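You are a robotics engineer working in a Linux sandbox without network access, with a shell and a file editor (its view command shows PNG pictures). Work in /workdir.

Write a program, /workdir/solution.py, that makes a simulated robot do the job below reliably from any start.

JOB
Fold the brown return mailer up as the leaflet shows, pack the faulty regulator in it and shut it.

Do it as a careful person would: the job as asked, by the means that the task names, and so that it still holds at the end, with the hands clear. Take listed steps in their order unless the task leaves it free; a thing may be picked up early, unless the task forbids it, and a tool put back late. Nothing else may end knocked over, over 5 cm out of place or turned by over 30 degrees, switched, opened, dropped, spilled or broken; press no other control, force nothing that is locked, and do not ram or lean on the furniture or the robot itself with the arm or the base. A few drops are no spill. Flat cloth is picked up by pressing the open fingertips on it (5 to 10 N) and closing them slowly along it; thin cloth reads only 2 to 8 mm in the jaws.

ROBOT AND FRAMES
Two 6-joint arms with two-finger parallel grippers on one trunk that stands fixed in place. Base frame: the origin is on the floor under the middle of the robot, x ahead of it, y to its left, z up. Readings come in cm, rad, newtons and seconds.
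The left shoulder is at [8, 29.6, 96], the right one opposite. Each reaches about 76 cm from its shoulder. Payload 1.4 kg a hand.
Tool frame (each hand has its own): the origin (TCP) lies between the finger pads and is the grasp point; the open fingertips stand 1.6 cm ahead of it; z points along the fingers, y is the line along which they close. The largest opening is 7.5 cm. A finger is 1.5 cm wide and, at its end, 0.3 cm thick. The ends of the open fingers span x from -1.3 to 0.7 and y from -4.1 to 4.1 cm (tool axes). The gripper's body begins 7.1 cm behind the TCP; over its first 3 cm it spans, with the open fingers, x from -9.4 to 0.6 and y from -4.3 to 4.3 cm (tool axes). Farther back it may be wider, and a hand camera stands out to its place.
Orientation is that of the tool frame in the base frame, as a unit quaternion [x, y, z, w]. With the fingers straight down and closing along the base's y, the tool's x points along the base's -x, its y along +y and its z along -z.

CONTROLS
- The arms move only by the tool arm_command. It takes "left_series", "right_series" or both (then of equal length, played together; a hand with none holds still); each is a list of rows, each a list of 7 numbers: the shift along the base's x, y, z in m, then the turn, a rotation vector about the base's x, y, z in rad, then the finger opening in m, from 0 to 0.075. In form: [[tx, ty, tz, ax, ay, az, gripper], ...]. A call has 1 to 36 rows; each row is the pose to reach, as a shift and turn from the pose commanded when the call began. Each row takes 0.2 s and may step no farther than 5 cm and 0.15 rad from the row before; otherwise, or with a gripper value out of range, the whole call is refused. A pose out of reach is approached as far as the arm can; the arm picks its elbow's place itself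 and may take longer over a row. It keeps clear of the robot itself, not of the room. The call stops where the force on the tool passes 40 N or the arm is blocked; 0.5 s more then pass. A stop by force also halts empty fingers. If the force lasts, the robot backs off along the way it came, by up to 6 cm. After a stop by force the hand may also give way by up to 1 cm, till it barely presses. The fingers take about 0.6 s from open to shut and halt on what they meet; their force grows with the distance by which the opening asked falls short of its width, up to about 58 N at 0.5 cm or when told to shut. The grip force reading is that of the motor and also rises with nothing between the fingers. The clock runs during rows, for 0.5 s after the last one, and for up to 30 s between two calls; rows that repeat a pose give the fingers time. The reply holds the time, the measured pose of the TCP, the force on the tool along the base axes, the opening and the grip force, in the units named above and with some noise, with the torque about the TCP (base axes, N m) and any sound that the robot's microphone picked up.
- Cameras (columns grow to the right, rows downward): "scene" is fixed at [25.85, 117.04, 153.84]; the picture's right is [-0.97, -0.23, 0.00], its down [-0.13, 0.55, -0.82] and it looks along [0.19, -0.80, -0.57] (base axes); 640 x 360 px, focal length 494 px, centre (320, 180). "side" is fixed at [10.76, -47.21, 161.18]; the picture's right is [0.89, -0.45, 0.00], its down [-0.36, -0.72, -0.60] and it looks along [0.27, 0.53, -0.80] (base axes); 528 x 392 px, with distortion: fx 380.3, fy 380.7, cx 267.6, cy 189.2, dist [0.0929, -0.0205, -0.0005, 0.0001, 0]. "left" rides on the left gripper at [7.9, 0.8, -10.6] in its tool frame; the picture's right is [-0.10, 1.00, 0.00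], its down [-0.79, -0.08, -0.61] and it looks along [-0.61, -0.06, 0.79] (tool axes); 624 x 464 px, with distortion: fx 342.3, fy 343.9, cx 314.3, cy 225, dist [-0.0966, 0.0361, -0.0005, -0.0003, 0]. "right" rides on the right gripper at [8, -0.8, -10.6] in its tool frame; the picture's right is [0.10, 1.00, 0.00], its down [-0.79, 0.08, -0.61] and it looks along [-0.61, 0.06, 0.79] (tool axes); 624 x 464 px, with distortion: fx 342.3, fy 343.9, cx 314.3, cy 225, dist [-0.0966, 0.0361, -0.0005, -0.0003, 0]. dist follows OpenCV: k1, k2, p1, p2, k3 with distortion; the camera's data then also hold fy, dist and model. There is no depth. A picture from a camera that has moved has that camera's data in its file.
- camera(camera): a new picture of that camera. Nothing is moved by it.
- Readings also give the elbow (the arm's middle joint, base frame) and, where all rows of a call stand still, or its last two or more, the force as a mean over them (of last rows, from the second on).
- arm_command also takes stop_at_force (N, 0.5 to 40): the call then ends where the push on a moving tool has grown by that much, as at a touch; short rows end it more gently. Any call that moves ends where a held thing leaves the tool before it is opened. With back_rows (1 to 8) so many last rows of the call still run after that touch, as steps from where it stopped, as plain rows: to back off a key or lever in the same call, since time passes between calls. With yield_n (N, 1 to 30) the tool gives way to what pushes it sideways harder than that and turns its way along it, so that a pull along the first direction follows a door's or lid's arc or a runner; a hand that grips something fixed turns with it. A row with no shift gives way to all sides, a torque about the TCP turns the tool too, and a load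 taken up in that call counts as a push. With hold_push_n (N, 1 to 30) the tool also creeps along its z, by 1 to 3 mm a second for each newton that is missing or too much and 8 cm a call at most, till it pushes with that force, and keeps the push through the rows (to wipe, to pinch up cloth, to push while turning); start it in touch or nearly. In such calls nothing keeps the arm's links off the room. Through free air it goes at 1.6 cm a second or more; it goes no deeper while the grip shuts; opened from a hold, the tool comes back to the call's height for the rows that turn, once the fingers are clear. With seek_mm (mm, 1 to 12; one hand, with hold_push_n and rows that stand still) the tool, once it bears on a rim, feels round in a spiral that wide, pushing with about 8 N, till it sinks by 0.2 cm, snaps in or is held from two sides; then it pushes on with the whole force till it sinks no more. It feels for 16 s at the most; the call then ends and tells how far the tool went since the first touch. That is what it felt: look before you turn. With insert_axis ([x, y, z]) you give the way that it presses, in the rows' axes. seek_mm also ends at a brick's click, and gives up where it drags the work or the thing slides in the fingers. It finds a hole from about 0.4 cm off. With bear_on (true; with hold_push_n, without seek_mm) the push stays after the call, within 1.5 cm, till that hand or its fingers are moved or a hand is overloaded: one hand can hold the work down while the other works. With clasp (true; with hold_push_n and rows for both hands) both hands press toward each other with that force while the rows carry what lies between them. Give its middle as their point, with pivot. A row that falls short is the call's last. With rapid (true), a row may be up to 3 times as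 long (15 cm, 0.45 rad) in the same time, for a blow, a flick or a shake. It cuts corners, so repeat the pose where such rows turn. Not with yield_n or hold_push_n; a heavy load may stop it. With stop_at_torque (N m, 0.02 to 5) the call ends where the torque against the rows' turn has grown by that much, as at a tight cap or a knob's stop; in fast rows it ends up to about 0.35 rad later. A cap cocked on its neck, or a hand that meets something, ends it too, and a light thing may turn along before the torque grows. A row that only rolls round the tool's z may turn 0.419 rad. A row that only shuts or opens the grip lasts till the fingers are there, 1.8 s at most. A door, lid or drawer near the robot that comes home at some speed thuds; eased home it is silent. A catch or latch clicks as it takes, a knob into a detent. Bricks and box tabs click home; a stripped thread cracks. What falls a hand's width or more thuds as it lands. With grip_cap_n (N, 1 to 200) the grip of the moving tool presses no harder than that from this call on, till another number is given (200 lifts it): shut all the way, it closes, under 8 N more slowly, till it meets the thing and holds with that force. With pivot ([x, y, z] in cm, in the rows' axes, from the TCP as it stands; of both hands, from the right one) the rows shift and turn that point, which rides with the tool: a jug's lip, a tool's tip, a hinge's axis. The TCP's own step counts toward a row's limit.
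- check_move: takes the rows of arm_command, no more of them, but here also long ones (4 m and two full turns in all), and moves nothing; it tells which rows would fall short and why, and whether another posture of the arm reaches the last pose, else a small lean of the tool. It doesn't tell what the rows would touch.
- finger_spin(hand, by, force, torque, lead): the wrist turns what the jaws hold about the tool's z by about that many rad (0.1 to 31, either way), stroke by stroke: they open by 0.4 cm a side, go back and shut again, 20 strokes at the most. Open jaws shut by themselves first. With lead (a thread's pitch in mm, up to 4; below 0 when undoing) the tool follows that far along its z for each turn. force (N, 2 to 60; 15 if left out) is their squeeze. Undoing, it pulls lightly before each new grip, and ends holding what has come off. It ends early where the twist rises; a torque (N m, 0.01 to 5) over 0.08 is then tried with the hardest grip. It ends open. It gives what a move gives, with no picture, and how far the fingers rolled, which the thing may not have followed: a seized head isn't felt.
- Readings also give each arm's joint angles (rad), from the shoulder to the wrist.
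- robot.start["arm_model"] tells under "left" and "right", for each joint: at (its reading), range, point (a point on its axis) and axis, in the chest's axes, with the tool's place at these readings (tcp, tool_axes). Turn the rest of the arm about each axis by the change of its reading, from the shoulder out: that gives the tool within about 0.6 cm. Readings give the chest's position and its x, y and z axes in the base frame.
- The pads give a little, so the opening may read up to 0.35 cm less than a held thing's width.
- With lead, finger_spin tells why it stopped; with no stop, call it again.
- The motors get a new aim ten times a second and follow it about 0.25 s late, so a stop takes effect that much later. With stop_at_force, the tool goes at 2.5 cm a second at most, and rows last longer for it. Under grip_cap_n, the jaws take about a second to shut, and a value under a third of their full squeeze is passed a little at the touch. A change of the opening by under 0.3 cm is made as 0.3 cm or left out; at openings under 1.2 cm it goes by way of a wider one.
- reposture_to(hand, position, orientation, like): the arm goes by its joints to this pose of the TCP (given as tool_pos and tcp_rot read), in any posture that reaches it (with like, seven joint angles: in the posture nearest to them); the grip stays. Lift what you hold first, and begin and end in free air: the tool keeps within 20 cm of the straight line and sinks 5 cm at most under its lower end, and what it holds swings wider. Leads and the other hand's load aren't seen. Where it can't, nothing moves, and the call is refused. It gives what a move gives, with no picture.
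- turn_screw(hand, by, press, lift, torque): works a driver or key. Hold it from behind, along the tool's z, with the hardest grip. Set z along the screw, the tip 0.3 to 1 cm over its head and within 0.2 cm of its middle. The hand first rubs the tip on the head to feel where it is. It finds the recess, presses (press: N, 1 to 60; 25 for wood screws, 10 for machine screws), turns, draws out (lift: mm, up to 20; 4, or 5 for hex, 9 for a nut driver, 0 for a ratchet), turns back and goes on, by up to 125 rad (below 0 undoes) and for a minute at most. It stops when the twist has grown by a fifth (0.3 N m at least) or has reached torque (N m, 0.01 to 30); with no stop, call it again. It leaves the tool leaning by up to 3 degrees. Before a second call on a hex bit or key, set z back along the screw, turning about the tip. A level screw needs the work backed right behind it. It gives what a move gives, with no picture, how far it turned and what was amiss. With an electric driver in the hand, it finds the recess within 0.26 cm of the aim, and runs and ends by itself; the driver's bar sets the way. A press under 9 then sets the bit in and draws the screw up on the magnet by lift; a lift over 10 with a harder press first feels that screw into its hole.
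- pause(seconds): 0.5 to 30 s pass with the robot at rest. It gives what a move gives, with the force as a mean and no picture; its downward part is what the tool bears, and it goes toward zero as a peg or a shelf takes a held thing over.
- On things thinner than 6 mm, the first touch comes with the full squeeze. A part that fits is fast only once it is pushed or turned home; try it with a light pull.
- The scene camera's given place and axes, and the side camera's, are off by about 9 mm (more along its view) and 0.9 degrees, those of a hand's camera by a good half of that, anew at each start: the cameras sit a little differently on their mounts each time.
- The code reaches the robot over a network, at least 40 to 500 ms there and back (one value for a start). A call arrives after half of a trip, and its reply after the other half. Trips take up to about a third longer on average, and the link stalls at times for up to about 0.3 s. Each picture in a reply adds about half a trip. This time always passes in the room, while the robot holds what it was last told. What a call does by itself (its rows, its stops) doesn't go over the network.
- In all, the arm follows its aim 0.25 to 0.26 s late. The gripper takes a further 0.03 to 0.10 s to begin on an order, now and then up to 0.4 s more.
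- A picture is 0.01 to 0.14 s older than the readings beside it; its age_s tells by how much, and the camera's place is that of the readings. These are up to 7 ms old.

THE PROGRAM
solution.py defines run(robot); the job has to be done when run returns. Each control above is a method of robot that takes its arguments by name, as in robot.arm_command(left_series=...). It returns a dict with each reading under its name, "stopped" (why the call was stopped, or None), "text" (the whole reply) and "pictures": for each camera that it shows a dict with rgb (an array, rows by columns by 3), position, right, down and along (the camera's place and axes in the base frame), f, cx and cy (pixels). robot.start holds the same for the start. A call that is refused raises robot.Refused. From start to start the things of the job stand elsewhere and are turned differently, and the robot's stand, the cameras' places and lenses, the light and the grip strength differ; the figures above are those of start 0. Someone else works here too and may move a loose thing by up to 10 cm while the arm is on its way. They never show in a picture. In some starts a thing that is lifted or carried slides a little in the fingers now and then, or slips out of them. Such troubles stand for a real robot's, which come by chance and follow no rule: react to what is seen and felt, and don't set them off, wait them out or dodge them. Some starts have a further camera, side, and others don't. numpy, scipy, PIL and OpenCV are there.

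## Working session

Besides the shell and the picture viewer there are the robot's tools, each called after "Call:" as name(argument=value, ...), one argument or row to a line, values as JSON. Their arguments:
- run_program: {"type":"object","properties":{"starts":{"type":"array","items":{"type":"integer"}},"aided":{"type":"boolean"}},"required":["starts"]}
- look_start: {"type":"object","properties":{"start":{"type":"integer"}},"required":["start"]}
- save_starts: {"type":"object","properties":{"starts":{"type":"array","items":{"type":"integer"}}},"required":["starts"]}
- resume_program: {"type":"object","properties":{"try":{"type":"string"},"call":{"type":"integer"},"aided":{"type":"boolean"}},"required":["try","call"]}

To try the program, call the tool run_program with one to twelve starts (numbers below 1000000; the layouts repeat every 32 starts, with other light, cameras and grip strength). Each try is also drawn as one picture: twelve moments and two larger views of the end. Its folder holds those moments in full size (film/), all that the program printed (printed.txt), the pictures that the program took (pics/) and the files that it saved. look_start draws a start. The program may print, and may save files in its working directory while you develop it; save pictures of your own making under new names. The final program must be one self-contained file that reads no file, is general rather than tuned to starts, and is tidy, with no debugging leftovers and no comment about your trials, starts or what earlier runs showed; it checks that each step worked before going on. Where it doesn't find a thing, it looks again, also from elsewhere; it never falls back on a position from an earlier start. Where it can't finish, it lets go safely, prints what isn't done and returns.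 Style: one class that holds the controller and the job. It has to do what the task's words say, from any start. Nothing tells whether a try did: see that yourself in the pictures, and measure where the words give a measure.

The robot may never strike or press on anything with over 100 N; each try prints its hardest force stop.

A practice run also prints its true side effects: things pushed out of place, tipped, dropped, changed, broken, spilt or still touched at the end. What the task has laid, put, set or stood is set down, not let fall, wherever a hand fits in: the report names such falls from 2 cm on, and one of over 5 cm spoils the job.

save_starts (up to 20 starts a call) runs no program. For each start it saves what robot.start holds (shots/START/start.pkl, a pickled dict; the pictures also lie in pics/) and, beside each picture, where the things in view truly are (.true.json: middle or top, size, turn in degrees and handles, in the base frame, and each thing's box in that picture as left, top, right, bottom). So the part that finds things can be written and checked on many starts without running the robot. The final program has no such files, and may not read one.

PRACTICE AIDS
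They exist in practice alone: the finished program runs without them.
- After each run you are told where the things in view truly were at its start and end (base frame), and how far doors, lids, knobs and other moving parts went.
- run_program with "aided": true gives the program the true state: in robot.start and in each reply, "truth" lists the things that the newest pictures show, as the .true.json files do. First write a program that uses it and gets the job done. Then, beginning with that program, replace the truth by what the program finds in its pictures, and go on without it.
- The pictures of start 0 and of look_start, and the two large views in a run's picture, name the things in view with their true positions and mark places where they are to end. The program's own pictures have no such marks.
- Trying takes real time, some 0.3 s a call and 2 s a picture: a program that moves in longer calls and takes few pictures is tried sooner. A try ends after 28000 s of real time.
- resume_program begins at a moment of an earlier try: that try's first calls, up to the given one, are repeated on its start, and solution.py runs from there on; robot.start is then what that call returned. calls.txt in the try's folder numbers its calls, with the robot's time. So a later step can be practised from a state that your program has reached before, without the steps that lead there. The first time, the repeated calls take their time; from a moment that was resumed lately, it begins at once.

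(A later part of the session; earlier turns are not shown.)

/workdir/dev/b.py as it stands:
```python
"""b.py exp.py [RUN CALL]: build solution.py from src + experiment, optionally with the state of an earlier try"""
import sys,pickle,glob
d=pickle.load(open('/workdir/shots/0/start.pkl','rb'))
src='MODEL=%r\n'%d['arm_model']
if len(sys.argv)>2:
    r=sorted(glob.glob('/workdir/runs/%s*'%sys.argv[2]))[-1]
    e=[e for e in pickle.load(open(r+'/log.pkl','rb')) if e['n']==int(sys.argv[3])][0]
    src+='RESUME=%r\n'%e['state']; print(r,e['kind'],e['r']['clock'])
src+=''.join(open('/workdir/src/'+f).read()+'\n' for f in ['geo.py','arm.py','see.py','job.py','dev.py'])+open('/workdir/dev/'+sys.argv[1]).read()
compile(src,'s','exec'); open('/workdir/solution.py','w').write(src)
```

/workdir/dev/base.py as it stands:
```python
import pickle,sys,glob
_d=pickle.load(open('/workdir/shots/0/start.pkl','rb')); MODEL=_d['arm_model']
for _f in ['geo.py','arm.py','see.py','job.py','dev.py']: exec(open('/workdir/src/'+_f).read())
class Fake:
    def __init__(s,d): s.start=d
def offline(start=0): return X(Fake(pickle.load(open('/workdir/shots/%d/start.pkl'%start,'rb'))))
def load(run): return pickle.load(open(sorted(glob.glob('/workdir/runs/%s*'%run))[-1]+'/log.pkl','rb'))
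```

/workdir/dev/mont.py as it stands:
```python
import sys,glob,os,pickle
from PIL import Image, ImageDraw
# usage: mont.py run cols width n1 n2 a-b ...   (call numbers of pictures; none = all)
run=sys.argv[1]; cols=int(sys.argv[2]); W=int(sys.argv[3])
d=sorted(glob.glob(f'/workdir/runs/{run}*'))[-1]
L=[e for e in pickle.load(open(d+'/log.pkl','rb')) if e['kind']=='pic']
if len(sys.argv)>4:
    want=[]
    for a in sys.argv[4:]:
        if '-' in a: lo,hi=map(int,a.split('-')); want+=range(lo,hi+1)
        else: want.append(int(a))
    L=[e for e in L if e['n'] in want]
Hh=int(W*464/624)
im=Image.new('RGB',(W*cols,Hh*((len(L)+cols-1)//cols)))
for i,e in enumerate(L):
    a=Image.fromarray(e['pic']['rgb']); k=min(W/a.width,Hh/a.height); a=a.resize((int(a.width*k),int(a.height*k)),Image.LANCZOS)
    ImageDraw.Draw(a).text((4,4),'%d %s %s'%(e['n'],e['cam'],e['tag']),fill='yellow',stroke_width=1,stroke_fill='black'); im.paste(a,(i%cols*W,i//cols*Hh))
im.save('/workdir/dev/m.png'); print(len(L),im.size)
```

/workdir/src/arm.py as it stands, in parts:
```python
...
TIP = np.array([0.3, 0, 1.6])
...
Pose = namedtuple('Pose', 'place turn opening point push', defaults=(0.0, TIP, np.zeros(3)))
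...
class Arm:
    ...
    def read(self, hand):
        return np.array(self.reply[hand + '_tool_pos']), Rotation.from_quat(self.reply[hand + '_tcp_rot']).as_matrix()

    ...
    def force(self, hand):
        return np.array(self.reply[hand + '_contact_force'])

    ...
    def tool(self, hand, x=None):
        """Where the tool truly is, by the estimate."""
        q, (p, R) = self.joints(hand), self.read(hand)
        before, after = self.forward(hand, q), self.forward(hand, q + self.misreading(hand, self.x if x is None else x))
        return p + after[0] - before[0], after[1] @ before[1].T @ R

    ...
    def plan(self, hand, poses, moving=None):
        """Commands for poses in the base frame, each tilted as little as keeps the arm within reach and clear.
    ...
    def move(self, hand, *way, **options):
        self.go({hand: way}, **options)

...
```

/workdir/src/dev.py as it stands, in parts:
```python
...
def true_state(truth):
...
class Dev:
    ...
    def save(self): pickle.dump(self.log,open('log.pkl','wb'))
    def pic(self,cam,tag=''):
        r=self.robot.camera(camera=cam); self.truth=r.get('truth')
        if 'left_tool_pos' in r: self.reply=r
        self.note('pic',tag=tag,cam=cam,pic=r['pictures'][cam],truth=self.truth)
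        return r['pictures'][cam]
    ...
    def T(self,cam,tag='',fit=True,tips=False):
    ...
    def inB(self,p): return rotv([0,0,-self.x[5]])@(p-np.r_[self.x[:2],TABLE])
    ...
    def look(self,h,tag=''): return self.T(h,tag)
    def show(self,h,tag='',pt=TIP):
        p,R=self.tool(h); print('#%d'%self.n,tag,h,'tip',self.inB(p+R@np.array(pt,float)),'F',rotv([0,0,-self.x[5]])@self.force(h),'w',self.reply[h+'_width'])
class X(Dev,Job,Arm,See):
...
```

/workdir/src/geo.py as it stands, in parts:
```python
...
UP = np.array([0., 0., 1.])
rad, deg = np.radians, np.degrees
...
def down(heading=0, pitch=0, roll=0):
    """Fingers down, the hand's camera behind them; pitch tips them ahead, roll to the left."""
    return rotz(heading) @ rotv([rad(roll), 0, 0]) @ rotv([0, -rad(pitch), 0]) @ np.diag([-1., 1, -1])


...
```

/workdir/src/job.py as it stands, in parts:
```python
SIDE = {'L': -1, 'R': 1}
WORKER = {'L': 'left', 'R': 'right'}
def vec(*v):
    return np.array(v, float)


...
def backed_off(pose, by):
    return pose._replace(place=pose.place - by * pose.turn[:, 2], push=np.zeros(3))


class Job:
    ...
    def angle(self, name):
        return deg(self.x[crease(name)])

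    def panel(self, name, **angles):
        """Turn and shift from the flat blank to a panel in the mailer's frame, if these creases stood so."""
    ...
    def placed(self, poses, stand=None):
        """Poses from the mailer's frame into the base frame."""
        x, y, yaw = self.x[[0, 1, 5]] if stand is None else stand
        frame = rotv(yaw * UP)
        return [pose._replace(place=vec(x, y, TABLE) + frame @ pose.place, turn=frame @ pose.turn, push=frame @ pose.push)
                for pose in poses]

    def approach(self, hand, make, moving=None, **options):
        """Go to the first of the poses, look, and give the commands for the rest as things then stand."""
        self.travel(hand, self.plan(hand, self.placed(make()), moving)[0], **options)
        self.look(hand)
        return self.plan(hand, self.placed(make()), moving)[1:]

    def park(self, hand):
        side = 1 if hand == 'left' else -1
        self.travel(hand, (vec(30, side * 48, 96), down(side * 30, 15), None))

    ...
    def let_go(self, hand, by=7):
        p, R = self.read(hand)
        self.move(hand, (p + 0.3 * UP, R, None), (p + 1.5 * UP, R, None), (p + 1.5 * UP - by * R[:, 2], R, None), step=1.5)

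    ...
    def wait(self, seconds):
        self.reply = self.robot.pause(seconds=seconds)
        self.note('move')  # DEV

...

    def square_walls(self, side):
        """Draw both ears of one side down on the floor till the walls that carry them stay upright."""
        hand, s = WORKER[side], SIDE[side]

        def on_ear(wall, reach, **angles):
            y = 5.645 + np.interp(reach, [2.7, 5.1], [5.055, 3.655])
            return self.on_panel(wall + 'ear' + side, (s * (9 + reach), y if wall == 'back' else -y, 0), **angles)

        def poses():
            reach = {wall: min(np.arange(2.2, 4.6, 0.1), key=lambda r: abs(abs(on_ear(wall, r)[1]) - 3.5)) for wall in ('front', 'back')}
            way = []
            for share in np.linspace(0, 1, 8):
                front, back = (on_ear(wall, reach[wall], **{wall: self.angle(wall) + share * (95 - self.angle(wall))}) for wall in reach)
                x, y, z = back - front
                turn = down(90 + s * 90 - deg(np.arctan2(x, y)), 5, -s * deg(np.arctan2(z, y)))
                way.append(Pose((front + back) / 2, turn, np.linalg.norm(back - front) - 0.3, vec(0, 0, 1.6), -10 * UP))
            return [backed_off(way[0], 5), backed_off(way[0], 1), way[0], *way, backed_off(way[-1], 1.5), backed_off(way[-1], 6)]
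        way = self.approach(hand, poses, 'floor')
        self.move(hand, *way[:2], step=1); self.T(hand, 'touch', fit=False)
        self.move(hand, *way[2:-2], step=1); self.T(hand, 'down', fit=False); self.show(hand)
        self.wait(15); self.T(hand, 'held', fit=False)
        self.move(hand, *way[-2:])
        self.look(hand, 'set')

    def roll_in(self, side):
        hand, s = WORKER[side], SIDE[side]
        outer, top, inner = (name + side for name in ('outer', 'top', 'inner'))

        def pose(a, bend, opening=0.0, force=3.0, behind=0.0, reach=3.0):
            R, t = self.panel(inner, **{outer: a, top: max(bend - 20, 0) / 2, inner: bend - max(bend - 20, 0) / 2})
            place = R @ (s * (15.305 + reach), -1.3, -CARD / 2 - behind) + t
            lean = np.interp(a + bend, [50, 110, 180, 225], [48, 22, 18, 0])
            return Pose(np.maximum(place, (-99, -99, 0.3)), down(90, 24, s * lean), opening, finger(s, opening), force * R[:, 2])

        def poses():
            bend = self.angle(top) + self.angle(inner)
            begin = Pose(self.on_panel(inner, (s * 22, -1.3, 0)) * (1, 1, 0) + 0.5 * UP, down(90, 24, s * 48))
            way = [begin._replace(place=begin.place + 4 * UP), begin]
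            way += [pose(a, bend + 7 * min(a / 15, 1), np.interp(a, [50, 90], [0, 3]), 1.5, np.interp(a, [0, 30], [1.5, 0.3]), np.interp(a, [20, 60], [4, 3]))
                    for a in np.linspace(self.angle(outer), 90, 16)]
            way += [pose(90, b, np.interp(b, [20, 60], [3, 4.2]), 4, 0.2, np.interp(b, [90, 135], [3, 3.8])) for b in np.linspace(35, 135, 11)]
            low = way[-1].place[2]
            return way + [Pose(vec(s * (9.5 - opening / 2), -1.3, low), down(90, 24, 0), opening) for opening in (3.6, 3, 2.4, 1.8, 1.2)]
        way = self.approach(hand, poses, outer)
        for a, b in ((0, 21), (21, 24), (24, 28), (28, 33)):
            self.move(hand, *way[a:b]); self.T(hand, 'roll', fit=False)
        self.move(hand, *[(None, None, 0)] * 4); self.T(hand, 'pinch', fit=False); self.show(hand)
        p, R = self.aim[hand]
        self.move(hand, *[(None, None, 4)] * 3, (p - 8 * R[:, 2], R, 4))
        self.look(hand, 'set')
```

Call:
resume_program(
  try="039_start21",
  call=117,
  aided=true,
)

```text
start 21: the program ran to its end; ended at 354 s after 31 calls; force stops 0; side effects: rp mailer is still touched; picture: runs/040_start21/film.png
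truly, at the start (base frame, cm): brown return mailer middle [44.0, 16.5, 74.1], turned -2.0 degrees; faulty regulator middle [47.3, -27.8, 76.0], turned 5.0 degrees; brown return mailer inside top [44.0, 16.9, 74.3], turned -2.0 degrees; brown return mailer left front ear middle [32.3, 8.6, 74.1], turned to -0.0 degrees (shut 90.0, open 0.0); brown return mailer front wall middle [43.8, 8.2, 74.1], turned to 0.0 degrees (shut 90.0, open 0.0); brown return mailer left lid wing middle [34.3, 33.3, 74.1], turned to 0.0 degrees (shut 90.0, open 0.0); regulator tray middle [46.9, -27.8, 74.7], turned 5.0 degrees; brown return mailer left outer wall middle [32.0, 16.8, 74.1], turned to -0.0 degrees (shut 90.0, open 0.0); brown return mailer left wall top middle [29.0, 16.9, 74.1], turned to 0.0 degrees (shut 90.0, open 0.0); brown return mailer tuck flap middle [44.6, 40.7, 74.1], turned to -0.0 degrees (shut 90.0, open 0.0); brown return mailer left inner wall middle [26.1, 17.0, 74.1], turned to 0.0 degrees (shut 90.0, open 0.0); brown return mailer left back ear middle [32.8, 25.0, 74.1], turned to 0.0 degrees (shut 90.0, open 0.0); brown return mailer right front ear middle [55.2, 8.0, 74.1], turned to -0.0 degrees (shut 90.0, open 0.0); brown return mailer lid middle [44.4, 32.9, 74.1], turned to -0.0 degrees (shut 90.0, open 0.0); brown return mailer back wall middle [44.2, 24.8, 74.1], turned to -0.0 degrees (shut 90.0, open 0.0); brown return mailer right outer wall middle [56.0, 16.2, 74.1], turned to -0.0 degrees (shut 90.0, open 0.0)
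truly, at the end (base frame, cm): brown return mailer middle [44.4, 18.0, 74.1], turned -91.0 degrees; faulty regulator middle [47.3, -27.8, 76.0], turned 5.0 degrees; brown return mailer inside top [44.8, 18.0, 74.3], turned -91.0 degrees; brown return mailer front wall middle [38.4, 18.1, 76.8], turned to 84.0 degrees (shut 90.0, open 0.0); brown return mailer left front ear middle [41.1, 27.4, 76.9], turned to 83.0 degrees (shut 90.0, open 0.0); brown return mailer back wall middle [50.5, 17.9, 76.8], turned to 80.3 degrees (shut 90.0, open 0.0); brown return mailer left back ear middle [48.2, 27.2, 77.0], turned to 83.6 degrees (shut 90.0, open 0.0); brown return mailer right inner wall middle [44.2, 7.5, 80.3], turned to 67.4 degrees (shut 90.0, open 0.0); brown return mailer right front ear middle [40.7, 9.1, 76.9], turned to 90.0 degrees (shut 90.0, open 0.0); brown return mailer left outer wall middle [44.6, 30.0, 74.2], turned to 0.1 degrees (shut 90.0, open 0.0); brown return mailer right wall top middle [44.1, 5.3, 78.6], turned to 29.8 degrees (shut 90.0, open 0.0); brown return mailer right outer wall middle [44.2, 7.0, 76.2], turned to 51.1 degrees (shut 90.0, open 0.0); brown return mailer left wall top middle [44.6, 33.0, 74.2], turned to 0.9 degrees (shut 90.0, open 0.0); brown return mailer lid middle [52.0, 17.9, 84.7], turned to -2.3 degrees (shut 90.0, open 0.0); brown return mailer right back ear middle [47.8, 8.8, 77.1], turned to 85.4 degrees (shut 90.0, open 0.0); brown return mailer right lid wing middle [51.9, 7.8, 84.9], turned to 0.4 degrees (shut 90.0, open 0.0)
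truly, parts that move: brown return mailer left front ear turns from 90 (shut) to 0 (open) degrees: -0 at the start, -43.8 to 148.2 on the way, 83 at the end; brown return mailer front wall turns from 90 (shut) to 0 (open) degrees: 0 at the start, 0 to 93.4 on the way, 84 at the end; brown return mailer left lid wing turns from 90 (shut) to 0 (open) degrees: 0 at the start, 0 to 0.3 on the way, 0.2 at the end; brown return mailer left outer wall turns from 90 (shut) to 0 (open) degrees: -0 at the start, -0.1 to 0.6 on the way, 0.1 at the end; brown return mailer left wall top turns from 90 (shut) to 0 (open) degrees: 0 at the start, -0.2 to 1.1 on the way, 0.9 at the end; brown return mailer tuck flap turns from 90 (shut) to 0 (open) degrees: -0 at the start, -0 to 36.8 on the way, 23.8 at the end; brown return mailer left inner wall turns from 90 (shut) to 0 (open) degrees: 0 at the start, -0.1 to 9 on the way, 9 at the end; brown return mailer left back ear turns from 90 (shut) to 0 (open) degrees: 0 at the start, -31.4 to 149.6 on the way, 83.6 at the end
#121  l (44.3 18.1 -91)  n155 0.2
#123 touch l (44.3 18.1 -91) frontearL 84 backearL 85 
  #124 ['the left forearm leant on something, up to 7 N']
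#125 down l (44.3 18.1 -91) front 84 back 78 lid -13 tuck 37 backearL 83 
#125  left tip [-9.68 -0.14  4.75] F [-0.88 -6.02 15.3 ] w 3.2
  #126 ['the left forearm leant on something, up to 7 N']
#127 held l (44.3 18.1 -91)  
  #128 ['the left forearm leant on something, up to 7 N']
#129 set l (44.3 18.1 -91) lid -2 tuck 24 n154 0.2
#130  s (44.3 18.1 -91)  
#132  l (44.3 18.1 -91)  n204 0.1
#133 hold left tip [-2.31 -0.54  0.04] F [-4.37 -1.77 20.8 ] w 0.0
#135  r (44.3 18.1 -91)  n109 0.1
#137 roll r (44.3 18.1 -91) outerR 91 topR 24 innerR 37 backearR 92 
#139 roll r (44.3 18.1 -91) topR 51 innerR 40 
#141 roll r (44.3 18.1 -91) topR 56 innerR 77 
#143 roll r (44.3 18.1 -91) topR 50 innerR 114 backearR 89 
#145 pinch r (44.3 18.1 -91) back 80 topR 54 innerR 124 
#145  right tip [ 8.86 -1.23  3.52] F [-4.48  4.01  1.8 ] w 0.82
#147 set r (44.4 18.0 -91) outerR 51 topR 30 innerR 67 backearR 85 n64 0.2
#148  s (44.4 18.0 -91)
```

```bash
cd /workdir
python3 - <<'E'
s=open('src/job.py').read()
a=s.index("    def square_walls(self"); b=s.index("    def roll_in(self")
s=s[:a]+'''    def front_grip(self, hand, a, reach=2.0, opening=0.0, press=0.0):
        """The front wall between the fingers, the hand leaning to its own side."""
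        s = -1 if hand == 'left' else 1
        R, t = self.panel('front', front=a)
        return Pose(R @ (s * 3.5, -5.645 - reach, 0) + t, R @ self.panel('front', front=90)[0].T @ down(90 + s * 90, 25), opening, push=-press * UP)

    def hold_front(self, hand):
        def poses():
            rest = self.angle('front')
            way = [self.front_grip(hand, rest, reach, opening) for reach, opening in ((10, 3.5), (6, 3.5), (2, 3.5), (2, 0), (2, 0), (2, 0))]
            return way + [self.front_grip(hand, a, press=press) for a, press in zip(np.linspace(rest, 91, 5), np.linspace(4, 14, 5))]
        self.move(hand, *self.approach(hand, poses, 'front'), step=1.5)
        self.show(hand, 'front')  # DEV

    def release_front(self, hand):
        p, R = self.read(hand)
        self.move(hand, (p, R, 0), *[(p, R, 3.5)] * 3, (p - 8 * R[:, 2], R, 3.5), step=2)

    def square_back_wall(self, side):
        """Hold the back wall upright till its crease has taken that set."""
        hand, s = WORKER[side], SIDE[side]

        def pose(a, behind=0.0, force=0.0):
            R, t = self.panel('back', back=a)
            return Pose(R @ (s * 7.3, 9.3, -0.5 - behind) + t, down(90 + s * 12, 3, s * 52), push=force * R[:, 2])

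        def poses():
            begin = pose(self.angle('back'), 1.5)
            return [backed_off(begin, 7), begin, pose(self.angle('back')), pose(93, force=3), pose(93, force=5), pose(86, 1.5), backed_off(pose(86, 1.5), 7)]
        way = self.approach(hand, poses, 'back')
        self.move(hand, *way[:-2], step=1); self.T(hand, 'down', fit=False); self.show(hand)
        self.wait(15)
        self.move(hand, *way[-2:], step=2)
        self.look(hand, 'set')

'''+s[b:]
open('src/job.py','w').write(s)
E
cat > dev/h2.py <<'E'
def run(robot):
    c=X(robot)
    try:
        c.hold_front('left'); c.square_back_wall('R'); c.T('scene')
        c.roll_in('R'); c.T('scene')
    except Hitch as e: print('HITCH',e)
    finally: c.save()
E
python3 dev/b.py h2.py 040 130
```

```text
/workdir/runs/040_start21 pic 325.7
```

Call:
resume_program(
  try="040_start21",
  call=130,
  aided=true,
)

```text
start 21: the program ran to its end; ended at 378 s after 26 calls; force stops 0; side effects: rp mailer front is still touched; picture: runs/041_start21/film.png
truly, at the start (base frame, cm): brown return mailer middle [44.0, 16.5, 74.1], turned -2.0 degrees; faulty regulator middle [47.3, -27.8, 76.0], turned 5.0 degrees; brown return mailer inside top [44.0, 16.9, 74.3], turned -2.0 degrees; brown return mailer left front ear middle [32.3, 8.6, 74.1], turned to -0.0 degrees (shut 90.0, open 0.0); brown return mailer front wall middle [43.8, 8.2, 74.1], turned to 0.0 degrees (shut 90.0, open 0.0); brown return mailer left lid wing middle [34.3, 33.3, 74.1], turned to 0.0 degrees (shut 90.0, open 0.0); regulator tray middle [46.9, -27.8, 74.7], turned 5.0 degrees; brown return mailer left outer wall middle [32.0, 16.8, 74.1], turned to -0.0 degrees (shut 90.0, open 0.0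); brown return mailer left wall top middle [29.0, 16.9, 74.1], turned to 0.0 degrees (shut 90.0, open 0.0); brown return mailer tuck flap middle [44.6, 40.7, 74.1], turned to -0.0 degrees (shut 90.0, open 0.0); brown return mailer left inner wall middle [26.1, 17.0, 74.1], turned to 0.0 degrees (shut 90.0, open 0.0); brown return mailer left back ear middle [32.8, 25.0, 74.1], turned to 0.0 degrees (shut 90.0, open 0.0); brown return mailer right front ear middle [55.2, 8.0, 74.1], turned to -0.0 degrees (shut 90.0, open 0.0); brown return mailer lid middle [44.4, 32.9, 74.1], turned to -0.0 degrees (shut 90.0, open 0.0); brown return mailer back wall middle [44.2, 24.8, 74.1], turned to -0.0 degrees (shut 90.0, open 0.0); brown return mailer right outer wall middle [56.0, 16.2, 74.1], turned to -0.0 degrees (shut 90.0, open 0.0)
truly, at the end (base frame, cm): brown return mailer middle [44.4, 18.3, 74.2], turned -90.0 degrees; faulty regulator middle [47.3, -27.8, 76.0], turned 5.0 degrees; brown return mailer inside top [44.8, 18.2, 74.3], turned -90.0 degrees; brown return mailer front wall middle [38.8, 18.3, 76.8], turned to 91.3 degrees (shut 90.0, open 0.0); brown return mailer left front ear middle [41.3, 27.6, 76.6], turned to 83.0 degrees (shut 90.0, open 0.0); brown return mailer right inner wall middle [44.3, 7.6, 80.6], turned to 37.5 degrees (shut 90.0, open 0.0); brown return mailer right front ear middle [41.2, 9.2, 76.6], turned to 89.2 degrees (shut 90.0, open 0.0); brown return mailer right wall top middle [44.3, 5.6, 78.6], turned to 50.6 degrees (shut 90.0, open 0.0); brown return mailer left outer wall middle [44.5, 30.3, 74.2], turned to 0.1 degrees (shut 90.0, open 0.0); brown return mailer left back ear middle [47.9, 27.5, 76.9], turned to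 83.6 degrees (shut 90.0, open 0.0); brown return mailer right outer wall middle [44.3, 7.2, 76.2], turned to 49.9 degrees (shut 90.0, open 0.0); brown return mailer back wall middle [50.3, 18.2, 76.8], turned to 85.5 degrees (shut 90.0, open 0.0); brown return mailer right lid wing middle [51.1, 8.1, 85.0], turned to -1.5 degrees (shut 90.0, open 0.0); brown return mailer right back ear middle [47.7, 9.0, 76.9], turned to 85.4 degrees (shut 90.0, open 0.0); brown return mailer left wall top middle [44.5, 33.2, 74.2], turned to 0.9 degrees (shut 90.0, open 0.0); brown return mailer lid middle [51.1, 18.2, 84.9], turned to -2.2 degrees (shut 90.0, open 0.0)
truly, parts that move: brown return mailer left front ear turns from 90 (shut) to 0 (open) degrees: -0 at the start, -0 to 86.9 on the way, 83 at the end; brown return mailer front wall turns from 90 (shut) to 0 (open) degrees: 0 at the start, 0 to 92.1 on the way, 91.3 at the end; brown return mailer left lid wing turns from 90 (shut) to 0 (open) degrees: 0 at the start, 0 to 0.2 on the way, 0.2 at the end; brown return mailer left outer wall turns from 90 (shut) to 0 (open) degrees: -0 at the start, -0 to 0.1 on the way, 0.1 at the end; brown return mailer left wall top turns from 90 (shut) to 0 (open) degrees: 0 at the start, 0 to 1 on the way, 0.9 at the end; brown return mailer tuck flap turns from 90 (shut) to 0 (open) degrees: -0 at the start, -0 to 36.8 on the way, 23.8 at the end; brown return mailer left inner wall turns from 90 (shut) to 0 (open) degrees: 0 at the start, 0 to 9 on the way, 9 at the end; brown return mailer left back ear turns from 90 (shut) to 0 (open) degrees: 0 at the start, 0 to 88 on the way, 83.6 at the end
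#132  l (44.3 18.1 -91)  n101 0.3
#133 front left tip [-3.77 -5.65  1.9 ] F [-0.65 -2.91 13.9 ] w 0.22
#135  r (44.4 18.1 -91) front 91 n98 0.1
   plan right back tilt 17 margin 0.14 gap 3.7 1 7
#137 down r (44.4 18.1 -91) back 92 lid -4 
#137  right tip [7.43 5.68 3.57] F [-0.07 13.3  -1.8 ] w 0.0
#140 set r (44.4 18.2 -90) back 85 lid -2 n80 0.1
#141  s (44.4 18.2 -90)  
#143  r (44.4 18.2 -90)  n112 0.2
#145 roll r (44.4 18.3 -90) outerR 90 topR 24 innerR 36 backearR 90 
#147 roll r (44.4 18.3 -90) outerR 89 topR 52 innerR 39 
#149 roll r (44.4 18.3 -90) topR 92 innerR 43 frontearR 90 
#151 roll r (44.4 18.3 -90) innerR 68 
#153 pinch r (44.4 18.3 -90) innerR 71 
#153  right tip [ 8.64 -1.1   3.57] F [-4.03  3.36  1.9 ] w 1.48
#155 set r (44.4 18.3 -90) outerR 50 topR 51 innerR 38 backearR 85 n58 0.2
#156  s (44.4 18.3 -90)
```

```bash
cd /workdir
python3 - <<'E'
s=open('src/job.py').read()
a=s.index("            low = way[-1].place[2]")
s=s[:a]+'''            return way + [Pose(vec(s * (9.5 - opening / 2), -1.3, height), down(90, 24, 0), opening)
                          for opening, height in ((3.7, 2.2), (3.2, 1.5), (2.7, 1.1), (2.3, 1.1), (1.9, 1.2), (1.5, 1.3), (1.2, 1.3), (0.7, 1.1), (0.7, 0.8))]
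        way = self.approach(hand, poses, outer)
        for a, b in ((0, 28), (28, 31), (31, 33), (33, 35), (35, 36), (36, 37)):
            self.move(hand, *way[a:b]); self.T(hand, 'roll', fit=False); self.show(hand)
        p, R = self.aim[hand]
        self.move(hand, *[(None, None, g) for g in (1.2, 1.6, 2, 3, 4)], (p - 8 * R[:, 2], R, 4))
        self.look(hand, 'set')
'''
open('src/job.py','w').write(s)
E
cat > dev/h2.py <<'E'
def run(robot):
    c=X(robot)
    try:
        c.roll_in('R'); c.T('scene')
    except Hitch as e: print('HITCH',e)
    finally: c.save()
E
python3 dev/b.py h2.py 041 141
```

```text
/workdir/runs/041_start21 pic 357.8
```

Call:
resume_program(
  try="041_start21",
  call=141,
  aided=true,
)

```text
start 21: the program ran to its end; ended at 382 s after 19 calls; force stops 0; side effects: rp mailer front is still touched; picture: runs/042_start21/film.png
truly, at the start (base frame, cm): brown return mailer middle [44.0, 16.5, 74.1], turned -2.0 degrees; faulty regulator middle [47.3, -27.8, 76.0], turned 5.0 degrees; brown return mailer inside top [44.0, 16.9, 74.3], turned -2.0 degrees; brown return mailer left front ear middle [32.3, 8.6, 74.1], turned to -0.0 degrees (shut 90.0, open 0.0); brown return mailer front wall middle [43.8, 8.2, 74.1], turned to 0.0 degrees (shut 90.0, open 0.0); brown return mailer left lid wing middle [34.3, 33.3, 74.1], turned to 0.0 degrees (shut 90.0, open 0.0); regulator tray middle [46.9, -27.8, 74.7], turned 5.0 degrees; brown return mailer left outer wall middle [32.0, 16.8, 74.1], turned to -0.0 degrees (shut 90.0, open 0.0); brown return mailer left wall top middle [29.0, 16.9, 74.1], turned to 0.0 degrees (shut 90.0, open 0.0); brown return mailer tuck flap middle [44.6, 40.7, 74.1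], turned to -0.0 degrees (shut 90.0, open 0.0); brown return mailer left inner wall middle [26.1, 17.0, 74.1], turned to 0.0 degrees (shut 90.0, open 0.0); brown return mailer left back ear middle [32.8, 25.0, 74.1], turned to 0.0 degrees (shut 90.0, open 0.0); brown return mailer right front ear middle [55.2, 8.0, 74.1], turned to -0.0 degrees (shut 90.0, open 0.0); brown return mailer lid middle [44.4, 32.9, 74.1], turned to -0.0 degrees (shut 90.0, open 0.0); brown return mailer back wall middle [44.2, 24.8, 74.1], turned to -0.0 degrees (shut 90.0, open 0.0); brown return mailer right outer wall middle [56.0, 16.2, 74.1], turned to -0.0 degrees (shut 90.0, open 0.0)
truly, at the end (base frame, cm): brown return mailer middle [44.4, 18.2, 74.2], turned -90.0 degrees; faulty regulator middle [47.3, -27.8, 76.0], turned 5.0 degrees; brown return mailer inside top [44.8, 18.2, 74.3], turned -90.0 degrees; brown return mailer front wall middle [38.8, 18.3, 76.8], turned to 91.2 degrees (shut 90.0, open 0.0); brown return mailer left front ear middle [41.3, 27.5, 76.6], turned to 83.0 degrees (shut 90.0, open 0.0); brown return mailer right inner wall middle [44.3, 8.3, 79.6], turned to 63.0 degrees (shut 90.0, open 0.0); brown return mailer right front ear middle [41.2, 9.2, 76.6], turned to 89.0 degrees (shut 90.0, open 0.0); brown return mailer right wall top middle [44.3, 5.7, 78.6], turned to 52.1 degrees (shut 90.0, open 0.0); brown return mailer right outer wall middle [44.3, 7.2, 76.2], turned to 51.4 degrees (shut 90.0, open 0.0); brown return mailer left outer wall middle [44.5, 30.2, 74.2], turned to 0.1 degrees (shut 90.0, open 0.0); brown return mailer left back ear middle [47.8, 27.5, 76.8], turned to 83.6 degrees (shut 90.0, open 0.0); brown return mailer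 right back ear middle [47.7, 9.0, 76.8], turned to 85.4 degrees (shut 90.0, open 0.0); brown return mailer back wall middle [50.2, 18.2, 76.8], turned to 86.3 degrees (shut 90.0, open 0.0); brown return mailer right lid wing middle [50.9, 8.1, 85.0], turned to -1.4 degrees (shut 90.0, open 0.0); brown return mailer left wall top middle [44.5, 33.2, 74.2], turned to 0.9 degrees (shut 90.0, open 0.0); brown return mailer lid middle [50.9, 18.2, 84.9], turned to -2.2 degrees (shut 90.0, open 0.0)
truly, parts that move: brown return mailer left front ear turns from 90 (shut) to 0 (open) degrees: -0 at the start, -0 to 83 on the way, 83 at the end; brown return mailer front wall turns from 90 (shut) to 0 (open) degrees: 0 at the start, 0 to 92.1 on the way, 91.2 at the end; brown return mailer left lid wing turns from 90 (shut) to 0 (open) degrees: 0 at the start, 0 to 0.2 on the way, 0.2 at the end; brown return mailer left outer wall turns from 90 (shut) to 0 (open) degrees: -0 at the start, -0 to 0.1 on the way, 0.1 at the end; brown return mailer left wall top turns from 90 (shut) to 0 (open) degrees: 0 at the start, 0 to 0.9 on the way, 0.9 at the end; brown return mailer tuck flap turns from 90 (shut) to 0 (open) degrees: -0 at the start, -0 to 23.8 on the way, 23.8 at the end; brown return mailer left inner wall turns from 90 (shut) to 0 (open) degrees: 0 at the start, 0 to 9 on the way, 9 at the end; brown return mailer left back ear turns from 90 (shut) to 0 (open) degrees: 0 at the start, 0 to 83.6 on the way, 83.6 at the end
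#143  r (44.4 18.2 -90)  n112 0.1
#145 roll r (44.4 18.3 -90) outerR 88 topR 97 innerR 39 frontearR 89 backearR 89 
#145  right tip [ 8.35 -1.19  3.38] F [ 6.45 -5.24  3.  ] w 4.1
#147 roll r (44.4 18.3 -90) outerR 90 innerR 64 
#147  right tip [ 8.   -1.09  1.35] F [ 4.32 -1.86  2.6 ] w 2.6
  #148 ['stopped in row 2 (right hand): the held thing left the tool; the commanded pose is now the measured one']
#150 roll r (44.4 18.3 -90) topR 77 innerR 92 
#150  right tip [ 8.43 -1.11  1.35] F [-2.5  2.  -0.7] w 1.81
  #151 ['stopped in row 2 (right hand): the held thing left the tool; the commanded pose is now the measured one']
#153 roll r (44.4 18.3 -90) topR 70 innerR 108 
#153  right tip [ 8.8  -1.16  1.36] F [ 8.7 -8.1 -1. ] w 1.09
#155 roll r (44.4 18.3 -90) innerR 110 
#155  right tip [ 8.99 -0.99  1.34] F [-5.14  4.46  1.4 ] w 0.89
#157 roll r (44.4 18.3 -90)  
#157  right tip [ 8.99 -0.98  1.26] F [-3.51  1.57  5.5 ] w 0.89
#159 set r (44.4 18.2 -90) outerR 51 topR 52 innerR 63 backearR 85 n64 0.1
#160  s (44.4 18.2 -90)
```

```bash
cd /workdir && python3 - <<'E'
exec(open('/workdir/dev/base.py').read())
for run,ns in (('041',(149,151,153)),('042',(145,147,150,153,155,157))):
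  L=load(run)
  for n in ns:
    e=[e for e in L if e['n']==n][0]; p,a=true_state(e['truth']); print(n,p,{k:v for k,v in a.items() if k in('front','back','outerR','topR','innerR','backearR','frontearR')},e['r']['right_width'],e['r']['right_grip_force'])
print([t for t in e['truth'] if 'inner' in t['name'] or 'top' in t['name']][:2])
E
python3 dev/mont.py 042 2 624 150 157
```

```text
149 [ 44.4  18.3  74.1 -90.5   0. ] {'topR': 92.2, 'innerR': 42.7, 'frontearR': 89.5, 'outerR': 87.8, 'front': 91.2, 'backearR': 89.2, 'back': 85.3} 4.21 0.7
151 [ 44.4  18.3  74.2 -90.5   0. ] {'topR': 93.3, 'frontearR': 89.5, 'innerR': 67.9, 'outerR': 88.9, 'front': 91.3, 'backearR': 89.4, 'back': 85.9} 1.56 27.8
153 [ 44.4  18.3  74.1 -90.5   0. ] {'topR': 91.1, 'frontearR': 89.5, 'innerR': 71.2, 'outerR': 88.8, 'front': 91.2, 'backearR': 89.4, 'back': 85.9} 1.48 56.0
145 [ 44.4  18.3  74.1 -90.5   0. ] {'topR': 96.7, 'innerR': 39.4, 'frontearR': 89.4, 'outerR': 88.2, 'front': 91.2, 'backearR': 89.4, 'back': 85.6} 4.1 0.8
147 [ 44.4  18.3  74.1 -90.5   0. ] {'frontearR': 89.8, 'innerR': 63.5, 'outerR': 90.2, 'topR': 95.2, 'front': 91.2, 'backearR': 89.7, 'back': 86.5} 2.6 13.1
150 [ 44.4  18.3  74.2 -90.    0. ] {'frontearR': 89.5, 'innerR': 92.2, 'outerR': 88.9, 'topR': 77.1, 'front': 91.3, 'backearR': 89.4, 'back': 86.5} 1.81 4.7
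153 [ 44.4  18.3  74.2 -90.    0. ] {'frontearR': 89.5, 'outerR': 89.8, 'innerR': 108.1, 'topR': 69.6, 'front': 91.4, 'backearR': 89.5, 'back': 86.5} 1.09 4.0
155 [ 44.4  18.3  74.2 -90.5   0. ] {'frontearR': 89.6, 'outerR': 90.0, 'innerR': 110.4, 'topR': 69.7, 'front': 91.2, 'backearR': 89.6, 'back': 86.4} 0.89 18.0
157 [ 44.4  18.3  74.1 -90.5   0. ] {'frontearR': 89.6, 'outerR': 90.0, 'innerR': 110.4, 'topR': 69.7, 'front': 91.2, 'backearR': 89.6, 'back': 86.4} 0.89 18.0
[{'name': 'brown return mailer right inner wall', 'centre': [44.4, 9.6, 77.1], 'handles': [[44.4, 9.6, 75.3]], 'moves': 'turns', 'axis': [-1.0, 0.01, 0.0], 'pivot': [44.4, 9.6, 79.7], 'now': 110.4, 'shut_open': [90.0, 0.0]}, {'name': 'brown return mailer right wall top', 'centre': [44.4, 9.3, 79.6], 'moves': 'turns', 'axis': [-1.0, 0.01, 0.0], 'pivot': [44.4, 8.9, 79.4], 'now': 69.7, 'shut_open': [90.0, 0.0]}]
2 (1248, 464)
```

View /workdir/dev/m.png

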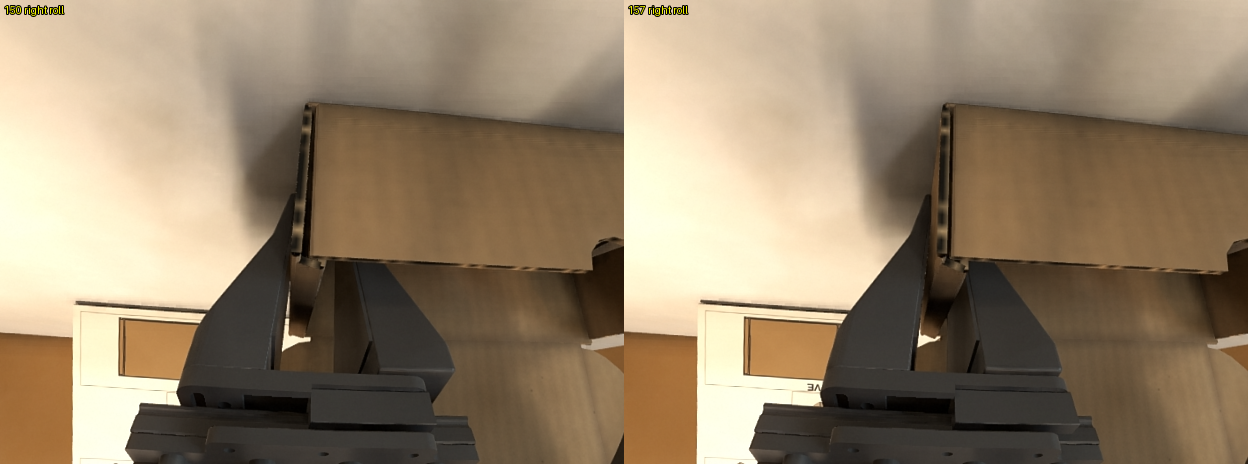

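```bash
cd /workdir && cat > dev/h3.py <<'E'
def run(robot):
    c=X(robot)
    def rep():
        a=true_state((c.pic('right'),c.truth)[1])[1]; o,t,i=(a[k+'R'] for k in ('outer','top','inner'))
        d=lambda q: np.array([np.cos(rad(q)),np.sin(rad(q))])
        print(c.n,o,t,i,'tab',vec(9.327,0)+5.303*d(o)+.675*d(o+t)+5.41*d(o+t+i),c.reply['right_width'],c.reply['right_grip_force'],c.force('right')[2])
    try:
        xs=np.linspace(8.55,9.35,32); zs=np.linspace(1.4,0.7,32)
        way=c.plan('right',c.placed([Pose(vec(x,-1.3,z),down(90,24,0),1.4) for x,z in zip(xs,zs)]),'outerR')
        for k in range(0,32,4):
            c.move('right',*way[k:k+4]); rep()
        p,R=c.aim['right']
        c.move('right',*[(None,None,0)]*4); rep()
        c.move('right',*[(p-UP*z,None,0) for z in (.2,.4,.6,.8)]); rep()
        c.move('right',*[(None,None,g) for g in (1.2,1.2,1.2)]); rep()
        c.move('right',*[(None,None,g) for g in (1.6,1.6,2,2,3)]); rep()
    except Hitch as e: print('HITCH',e)
    finally: c.save()
E
python3 dev/b.py h3.py 042 150
```

```text
/workdir/runs/042_start21 pic 374.2
```

Call:
resume_program(
  try="042_start21",
  call=150,
  aided=true,
)

```text
start 21: the program ran to its end; ended at 396 s after 25 calls; force stops 0; side effects: rp mailer front is still touched; rp mailer right inner is still touched; picture: runs/043_start21/film.png
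truly, at the start (base frame, cm): brown return mailer middle [44.0, 16.5, 74.1], turned -2.0 degrees; faulty regulator middle [47.3, -27.8, 76.0], turned 5.0 degrees; brown return mailer inside top [44.0, 16.9, 74.3], turned -2.0 degrees; brown return mailer left front ear middle [32.3, 8.6, 74.1], turned to -0.0 degrees (shut 90.0, open 0.0); brown return mailer front wall middle [43.8, 8.2, 74.1], turned to 0.0 degrees (shut 90.0, open 0.0); brown return mailer left lid wing middle [34.3, 33.3, 74.1], turned to 0.0 degrees (shut 90.0, open 0.0); regulator tray middle [46.9, -27.8, 74.7], turned 5.0 degrees; brown return mailer left outer wall middle [32.0, 16.8, 74.1], turned to -0.0 degrees (shut 90.0, open 0.0); brown return mailer left wall top middle [29.0, 16.9, 74.1], turned to 0.0 degrees (shut 90.0, open 0.0); brown return mailer tuck flap middle [44.6, 40.7, 74.1], turned to -0.0 degrees (shut 90.0, open 0.0); brown return mailer left inner wall middle [26.1, 17.0, 74.1], turned to 0.0 degrees (shut 90.0, open 0.0); brown return mailer left back ear middle [32.8, 25.0, 74.1], turned to 0.0 degrees (shut 90.0, open 0.0); brown return mailer right front ear middle [55.2, 8.0, 74.1], turned to -0.0 degrees (shut 90.0, open 0.0); brown return mailer lid middle [44.4, 32.9, 74.1], turned to -0.0 degrees (shut 90.0, open 0.0); brown return mailer back wall middle [44.2, 24.8, 74.1], turned to -0.0 degrees (shut 90.0, open 0.0); brown return mailer right outer wall middle [56.0, 16.2, 74.1], turned to -0.0 degrees (shut 90.0, open 0.0)
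truly, at the end (base frame, cm): brown return mailer middle [44.4, 18.2, 74.2], turned -90.0 degrees; faulty regulator middle [47.3, -27.8, 76.0], turned 5.0 degrees; brown return mailer inside top [44.8, 18.2, 74.3], turned -90.0 degrees; brown return mailer right front ear middle [41.2, 9.2, 76.6], turned to 89.5 degrees (shut 90.0, open 0.0); brown return mailer right outer wall middle [44.3, 8.8, 76.8], turned to 88.9 degrees (shut 90.0, open 0.0); brown return mailer right inner wall middle [44.4, 10.0, 77.2], turned to 99.3 degrees (shut 90.0, open 0.0); brown return mailer right wall top middle [44.3, 9.1, 79.6], turned to 67.6 degrees (shut 90.0, open 0.0); brown return mailer front wall middle [38.8, 18.3, 76.8], turned to 91.2 degrees (shut 90.0, open 0.0); brown return mailer right back ear middle [47.7, 9.2, 76.8], turned to 89.4 degrees (shut 90.0, open 0.0); brown return mailer left front ear middle [41.3, 27.5, 76.6], turned to 83.0 degrees (shut 90.0, open 0.0); brown return mailer left outer wall middle [44.5, 30.2, 74.2], turned to 0.1 degrees (shut 90.0, open 0.0); brown return mailer left back ear middle [47.8, 27.5, 76.8], turned to 83.6 degrees (shut 90.0, open 0.0); brown return mailer back wall middle [50.2, 18.2, 76.8], turned to 86.2 degrees (shut 90.0, open 0.0); brown return mailer right lid wing middle [51.0, 8.0, 85.0], turned to -1.4 degrees (shut 90.0, open 0.0); brown return mailer left wall top middle [44.5, 33.2, 74.2], turned to 0.9 degrees (shut 90.0, open 0.0); brown return mailer lid middle [51.0, 18.2, 84.9], turned to -2.1 degrees (shut 90.0, open 0.0)
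truly, parts that move: brown return mailer left front ear turns from 90 (shut) to 0 (open) degrees: -0 at the start, -0 to 83 on the way, 83 at the end; brown return mailer front wall turns from 90 (shut) to 0 (open) degrees: 0 at the start, 0 to 91.4 on the way, 91.2 at the end; brown return mailer left lid wing turns from 90 (shut) to 0 (open) degrees: 0 at the start, 0 to 0 on the way, 0 at the end; brown return mailer left outer wall turns from 90 (shut) to 0 (open) degrees: -0 at the start, -0 to 0.1 on the way, 0.1 at the end; brown return mailer left wall top turns from 90 (shut) to 0 (open) degrees: 0 at the start, 0 to 0.9 on the way, 0.9 at the end; brown return mailer tuck flap turns from 90 (shut) to 0 (open) degrees: -0 at the start, -0 to -0 on the way, -0 at the end; brown return mailer left inner wall turns from 90 (shut) to 0 (open) degrees: 0 at the start, 0 to 9 on the way, 9 at the end; brown return mailer left back ear turns from 90 (shut) to 0 (open) degrees: 0 at the start, 0 to 83.6 on the way, 83.6 at the end
  #151 ['stopped in row 3 (right hand): the held thing left the tool; the commanded pose is now the measured one']
153 89.6 69.8 105.5 tab [8.25 0.15] 1.3 4.5 -1.3
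155 89.6 69.8 105.6 tab [8.26 0.15] 1.28 4.2 1.7
157 89.6 69.8 105.7 tab [8.27 0.15] 1.28 3.7 2.1
159 89.6 69.8 105.8 tab [8.28 0.15] 1.27 3.7 2.4
161 89.6 69.8 105.8 tab [8.28 0.15] 1.27 3.4 2.4
163 89.6 69.8 105.9 tab [8.29 0.15] 1.26 2.7 2.7
165 89.6 69.8 105.9 tab [8.29 0.15] 1.27 2.9 2.4
167 89.6 69.8 106.0 tab [8.3  0.15] 1.26 2.8 2.2
169 90.0 68.7 111.4 tab [8.71 0.14] 0.85 45.6 2.5
171 90.0 68.8 111.3 tab [8.71 0.14] 0.85 46.0 10.5
173 89.8 69.6 108.2 tab [8.49 0.14] 1.08 4.0 0.8
175 88.9 67.6 99.3 tab [7.48 0.33] 3.0 1.0 -0.2
```

```bash
cd /workdir
cat > dev/h3.py <<'E'
def run(robot):
    c=X(robot)
    def rep(tag):
        a=true_state((c.pic('right'),c.truth)[1])[1]; o,t,i=(a[k+'R'] for k in ('outer','top','inner'))
        d=lambda q: np.array([np.cos(rad(q)),np.sin(rad(q))])
        p,R=c.tool('right')
        print(c.n,tag,o,t,i,'tab',vec(9.327,0)+5.303*d(o)+.675*d(o+t)+5.41*d(o+t+i),c.reply['right_width'],c.reply['right_grip_force'],c.force('right')[2],c.inB(p+R@TIP))
        return t
    def at(z,g,F=0): return c.plan('right',c.placed([Pose(vec(9,-1.3,z),down(90,24,0),g,push=-F*UP)]),'outerR')[0]
    try:
        for g,cap,F in ((0,16,16),(0,8,8),(1.1,200,4)):
            c.move('right',at(1.3,1.6),at(2.2,1.6),at(2.2,1.6),step=.5)
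            c.move('right',*[at(2.2,g)]*7,grip_cap_n=cap); rep('shut')
            c.move('right',at(2.2,g,F),at(.7,g,F),at(.7,g,F),step=.15)
            if rep('slid')>74: break
        c.move('right',*[(None,None,g) for g in (1.6,1.6,2,2,3)]); rep('open')
    except Hitch as e: print('HITCH',e)
    finally: c.save()
E
python3 dev/b.py h3.py 042 150
```

```text
/workdir/runs/042_start21 pic 374.2
```

Call:
resume_program(
  try="042_start21",
  call=150,
  aided=true,
)

```text
start 21: the program ran to its end; ended at 388 s after 8 calls; force stops 0; side effects: rp mailer is still touched; rp mailer front is still touched; picture: runs/044_start21/film.png
truly, at the start (base frame, cm): brown return mailer middle [44.0, 16.5, 74.1], turned -2.0 degrees; faulty regulator middle [47.3, -27.8, 76.0], turned 5.0 degrees; brown return mailer inside top [44.0, 16.9, 74.3], turned -2.0 degrees; brown return mailer left front ear middle [32.3, 8.6, 74.1], turned to -0.0 degrees (shut 90.0, open 0.0); brown return mailer front wall middle [43.8, 8.2, 74.1], turned to 0.0 degrees (shut 90.0, open 0.0); brown return mailer left lid wing middle [34.3, 33.3, 74.1], turned to 0.0 degrees (shut 90.0, open 0.0); regulator tray middle [46.9, -27.8, 74.7], turned 5.0 degrees; brown return mailer left outer wall middle [32.0, 16.8, 74.1], turned to -0.0 degrees (shut 90.0, open 0.0); brown return mailer left wall top middle [29.0, 16.9, 74.1], turned to 0.0 degrees (shut 90.0, open 0.0); brown return mailer tuck flap middle [44.6, 40.7, 74.1], turned to -0.0 degrees (shut 90.0, open 0.0); brown return mailer left inner wall middle [26.1, 17.0, 74.1], turned to 0.0 degrees (shut 90.0, open 0.0); brown return mailer left back ear middle [32.8, 25.0, 74.1], turned to 0.0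 degrees (shut 90.0, open 0.0); brown return mailer right front ear middle [55.2, 8.0, 74.1], turned to -0.0 degrees (shut 90.0, open 0.0); brown return mailer lid middle [44.4, 32.9, 74.1], turned to -0.0 degrees (shut 90.0, open 0.0); brown return mailer back wall middle [44.2, 24.8, 74.1], turned to -0.0 degrees (shut 90.0, open 0.0); brown return mailer right outer wall middle [56.0, 16.2, 74.1], turned to -0.0 degrees (shut 90.0, open 0.0)
truly, at the end (base frame, cm): brown return mailer middle [44.3, 18.2, 74.1], turned -91.0 degrees; faulty regulator middle [47.3, -27.8, 76.0], turned 5.0 degrees; brown return mailer inside top [44.7, 18.1, 74.3], turned -91.0 degrees; brown return mailer right front ear middle [41.0, 9.2, 76.6], turned to 89.5 degrees (shut 90.0, open 0.0); brown return mailer right outer wall middle [44.1, 8.8, 76.8], turned to 89.6 degrees (shut 90.0, open 0.0); brown return mailer right inner wall middle [44.2, 9.5, 77.0], turned to 99.5 degrees (shut 90.0, open 0.0); brown return mailer front wall middle [38.7, 18.2, 76.8], turned to 91.3 degrees (shut 90.0, open 0.0); brown return mailer right wall top middle [44.1, 9.1, 79.5], turned to 79.6 degrees (shut 90.0, open 0.0); brown return mailer right back ear middle [47.4, 9.1, 76.8], turned to 89.5 degrees (shut 90.0, open 0.0); brown return mailer left front ear middle [41.3, 27.5, 76.6], turned to 83.0 degrees (shut 90.0, open 0.0); brown return mailer left back ear middle [47.7, 27.4, 76.8], turned to 83.6 degrees (shut 90.0, open 0.0); brown return mailer left outer wall middle [44.5, 30.1, 74.2], turned to 0.2 degrees (shut 90.0, open 0.0); brown return mailer back wall middle [50.0, 18.1, 76.8], turned to 88.0 degrees (shut 90.0, open 0.0); brown return mailer right lid wing middle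 [50.4, 7.9, 85.0], turned to -1.4 degrees (shut 90.0, open 0.0); brown return mailer left wall top middle [44.6, 33.1, 74.2], turned to 0.9 degrees (shut 90.0, open 0.0); brown return mailer lid middle [50.5, 18.0, 84.9], turned to -2.2 degrees (shut 90.0, open 0.0)
truly, parts that move: brown return mailer left front ear turns from 90 (shut) to 0 (open) degrees: -0 at the start, -0 to 83 on the way, 83 at the end; brown return mailer front wall turns from 90 (shut) to 0 (open) degrees: 0 at the start, 0 to 91.6 on the way, 91.3 at the end; brown return mailer left lid wing turns from 90 (shut) to 0 (open) degrees: 0 at the start, 0 to 0 on the way, 0 at the end; brown return mailer left outer wall turns from 90 (shut) to 0 (open) degrees: -0 at the start, -0 to 0.2 on the way, 0.2 at the end; brown return mailer left wall top turns from 90 (shut) to 0 (open) degrees: 0 at the start, 0 to 0.9 on the way, 0.9 at the end; brown return mailer tuck flap turns from 90 (shut) to 0 (open) degrees: -0 at the start, -0 to -0 on the way, -0 at the end; brown return mailer left inner wall turns from 90 (shut) to 0 (open) degrees: 0 at the start, 0 to 0 on the way, 0 at the end; brown return mailer left back ear turns from 90 (shut) to 0 (open) degrees: 0 at the start, 0 to 83.6 on the way, 83.6 at the end
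  #151 ['stopped in row 4 (right hand): the held thing left the tool; the commanded pose is now the measured one']
154 shut 90.0 69.5 110.6 tab [8.7  0.13] 0.89 15.7 -3.3 [ 8.88 -1.51  2.03]
  #155 ['heard: click, click']
156 slid 90.4 80.0 100.4 tab [8.7  0.01] 0.94 17.4 22.6 [ 9.21 -1.51  1.02]
158 open 89.6 79.6 99.5 tab [8.58 0.02] 2.98 0.0 16.8 [ 9.84 -1.87  0.3 ]
```

```bash
cd /workdir
python3 - <<'E'
s=open('src/job.py').read()
a=s.index("            return way + [Pose(vec(s * (9.5 - opening / 2)")
s=s[:a]+'''            way += [Pose(vec(s * (9.5 - opening / 2), -1.3, height), down(90, 24, 0), opening)
                    for opening, height in ((3.7, 2.2), (3.2, 1.5), (2.7, 1.1), (2.3, 1.1), (1.9, 1.2), (1.5, 1.3), (1.5, 2.2))]
            return way + [Pose(vec(s * 9, -1.3, height), down(90, 24, 0), 0, push=-force * UP) for height, force in ((2.2, 0), (2.2, 16), (0.8, 16))]
        *way, pinch, press, slide = self.approach(hand, poses, outer)
        self.move(hand, *way); self.T(hand, 'roll', fit=False)
        self.move(hand, *[pinch] * 6, grip_cap_n=18)
        self.move(hand, press, slide, slide, step=0.15); self.T(hand, 'slid', fit=False)

    def release(self, hand, opening=3.0, by=8):
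        p, R = self.read(hand)
        self.move(hand, (p, R, None), *[(p, R, opening)] * 3, (p - by * R[:, 2], R, opening), step=2, grip_cap_n=200)

    def press_ridge(self, side, y=0.0, force=18):
        hand, s = WORKER[side], SIDE[side]
        touch = Pose(vec(s * 8.9, y, 5.6), down(90 + s * 90, 22, -s * 20), push=-3 * UP)
        way = self.approach(hand, lambda: [backed_off(touch, 5), backed_off(touch, 1), touch, touch, *[touch._replace(push=-force * UP)] * 3], 'outer' + side)
        self.move(hand, *way, step=0.6); self.T(hand, 'ridge', fit=False); self.show(hand)
'''
open('src/job.py','w').write(s)
E
cat > dev/h2.py <<'E'
def run(robot):
    c=X(robot)
    try:
        c.release('right'); c.press_ridge('R'); c.release('left',3.5); c.look('left')
        c.roll_in('L'); c.release('left'); c.press_ridge('L'); c.let_go('left'); c.let_go('right'); c.park('left'); c.park('right'); c.T('scene')
    except Hitch as e: print('HITCH',e)
    finally: c.save()
E
python3 dev/b.py h2.py 044 158
```

```text
/workdir/runs/044_start21 pic 388.2
```

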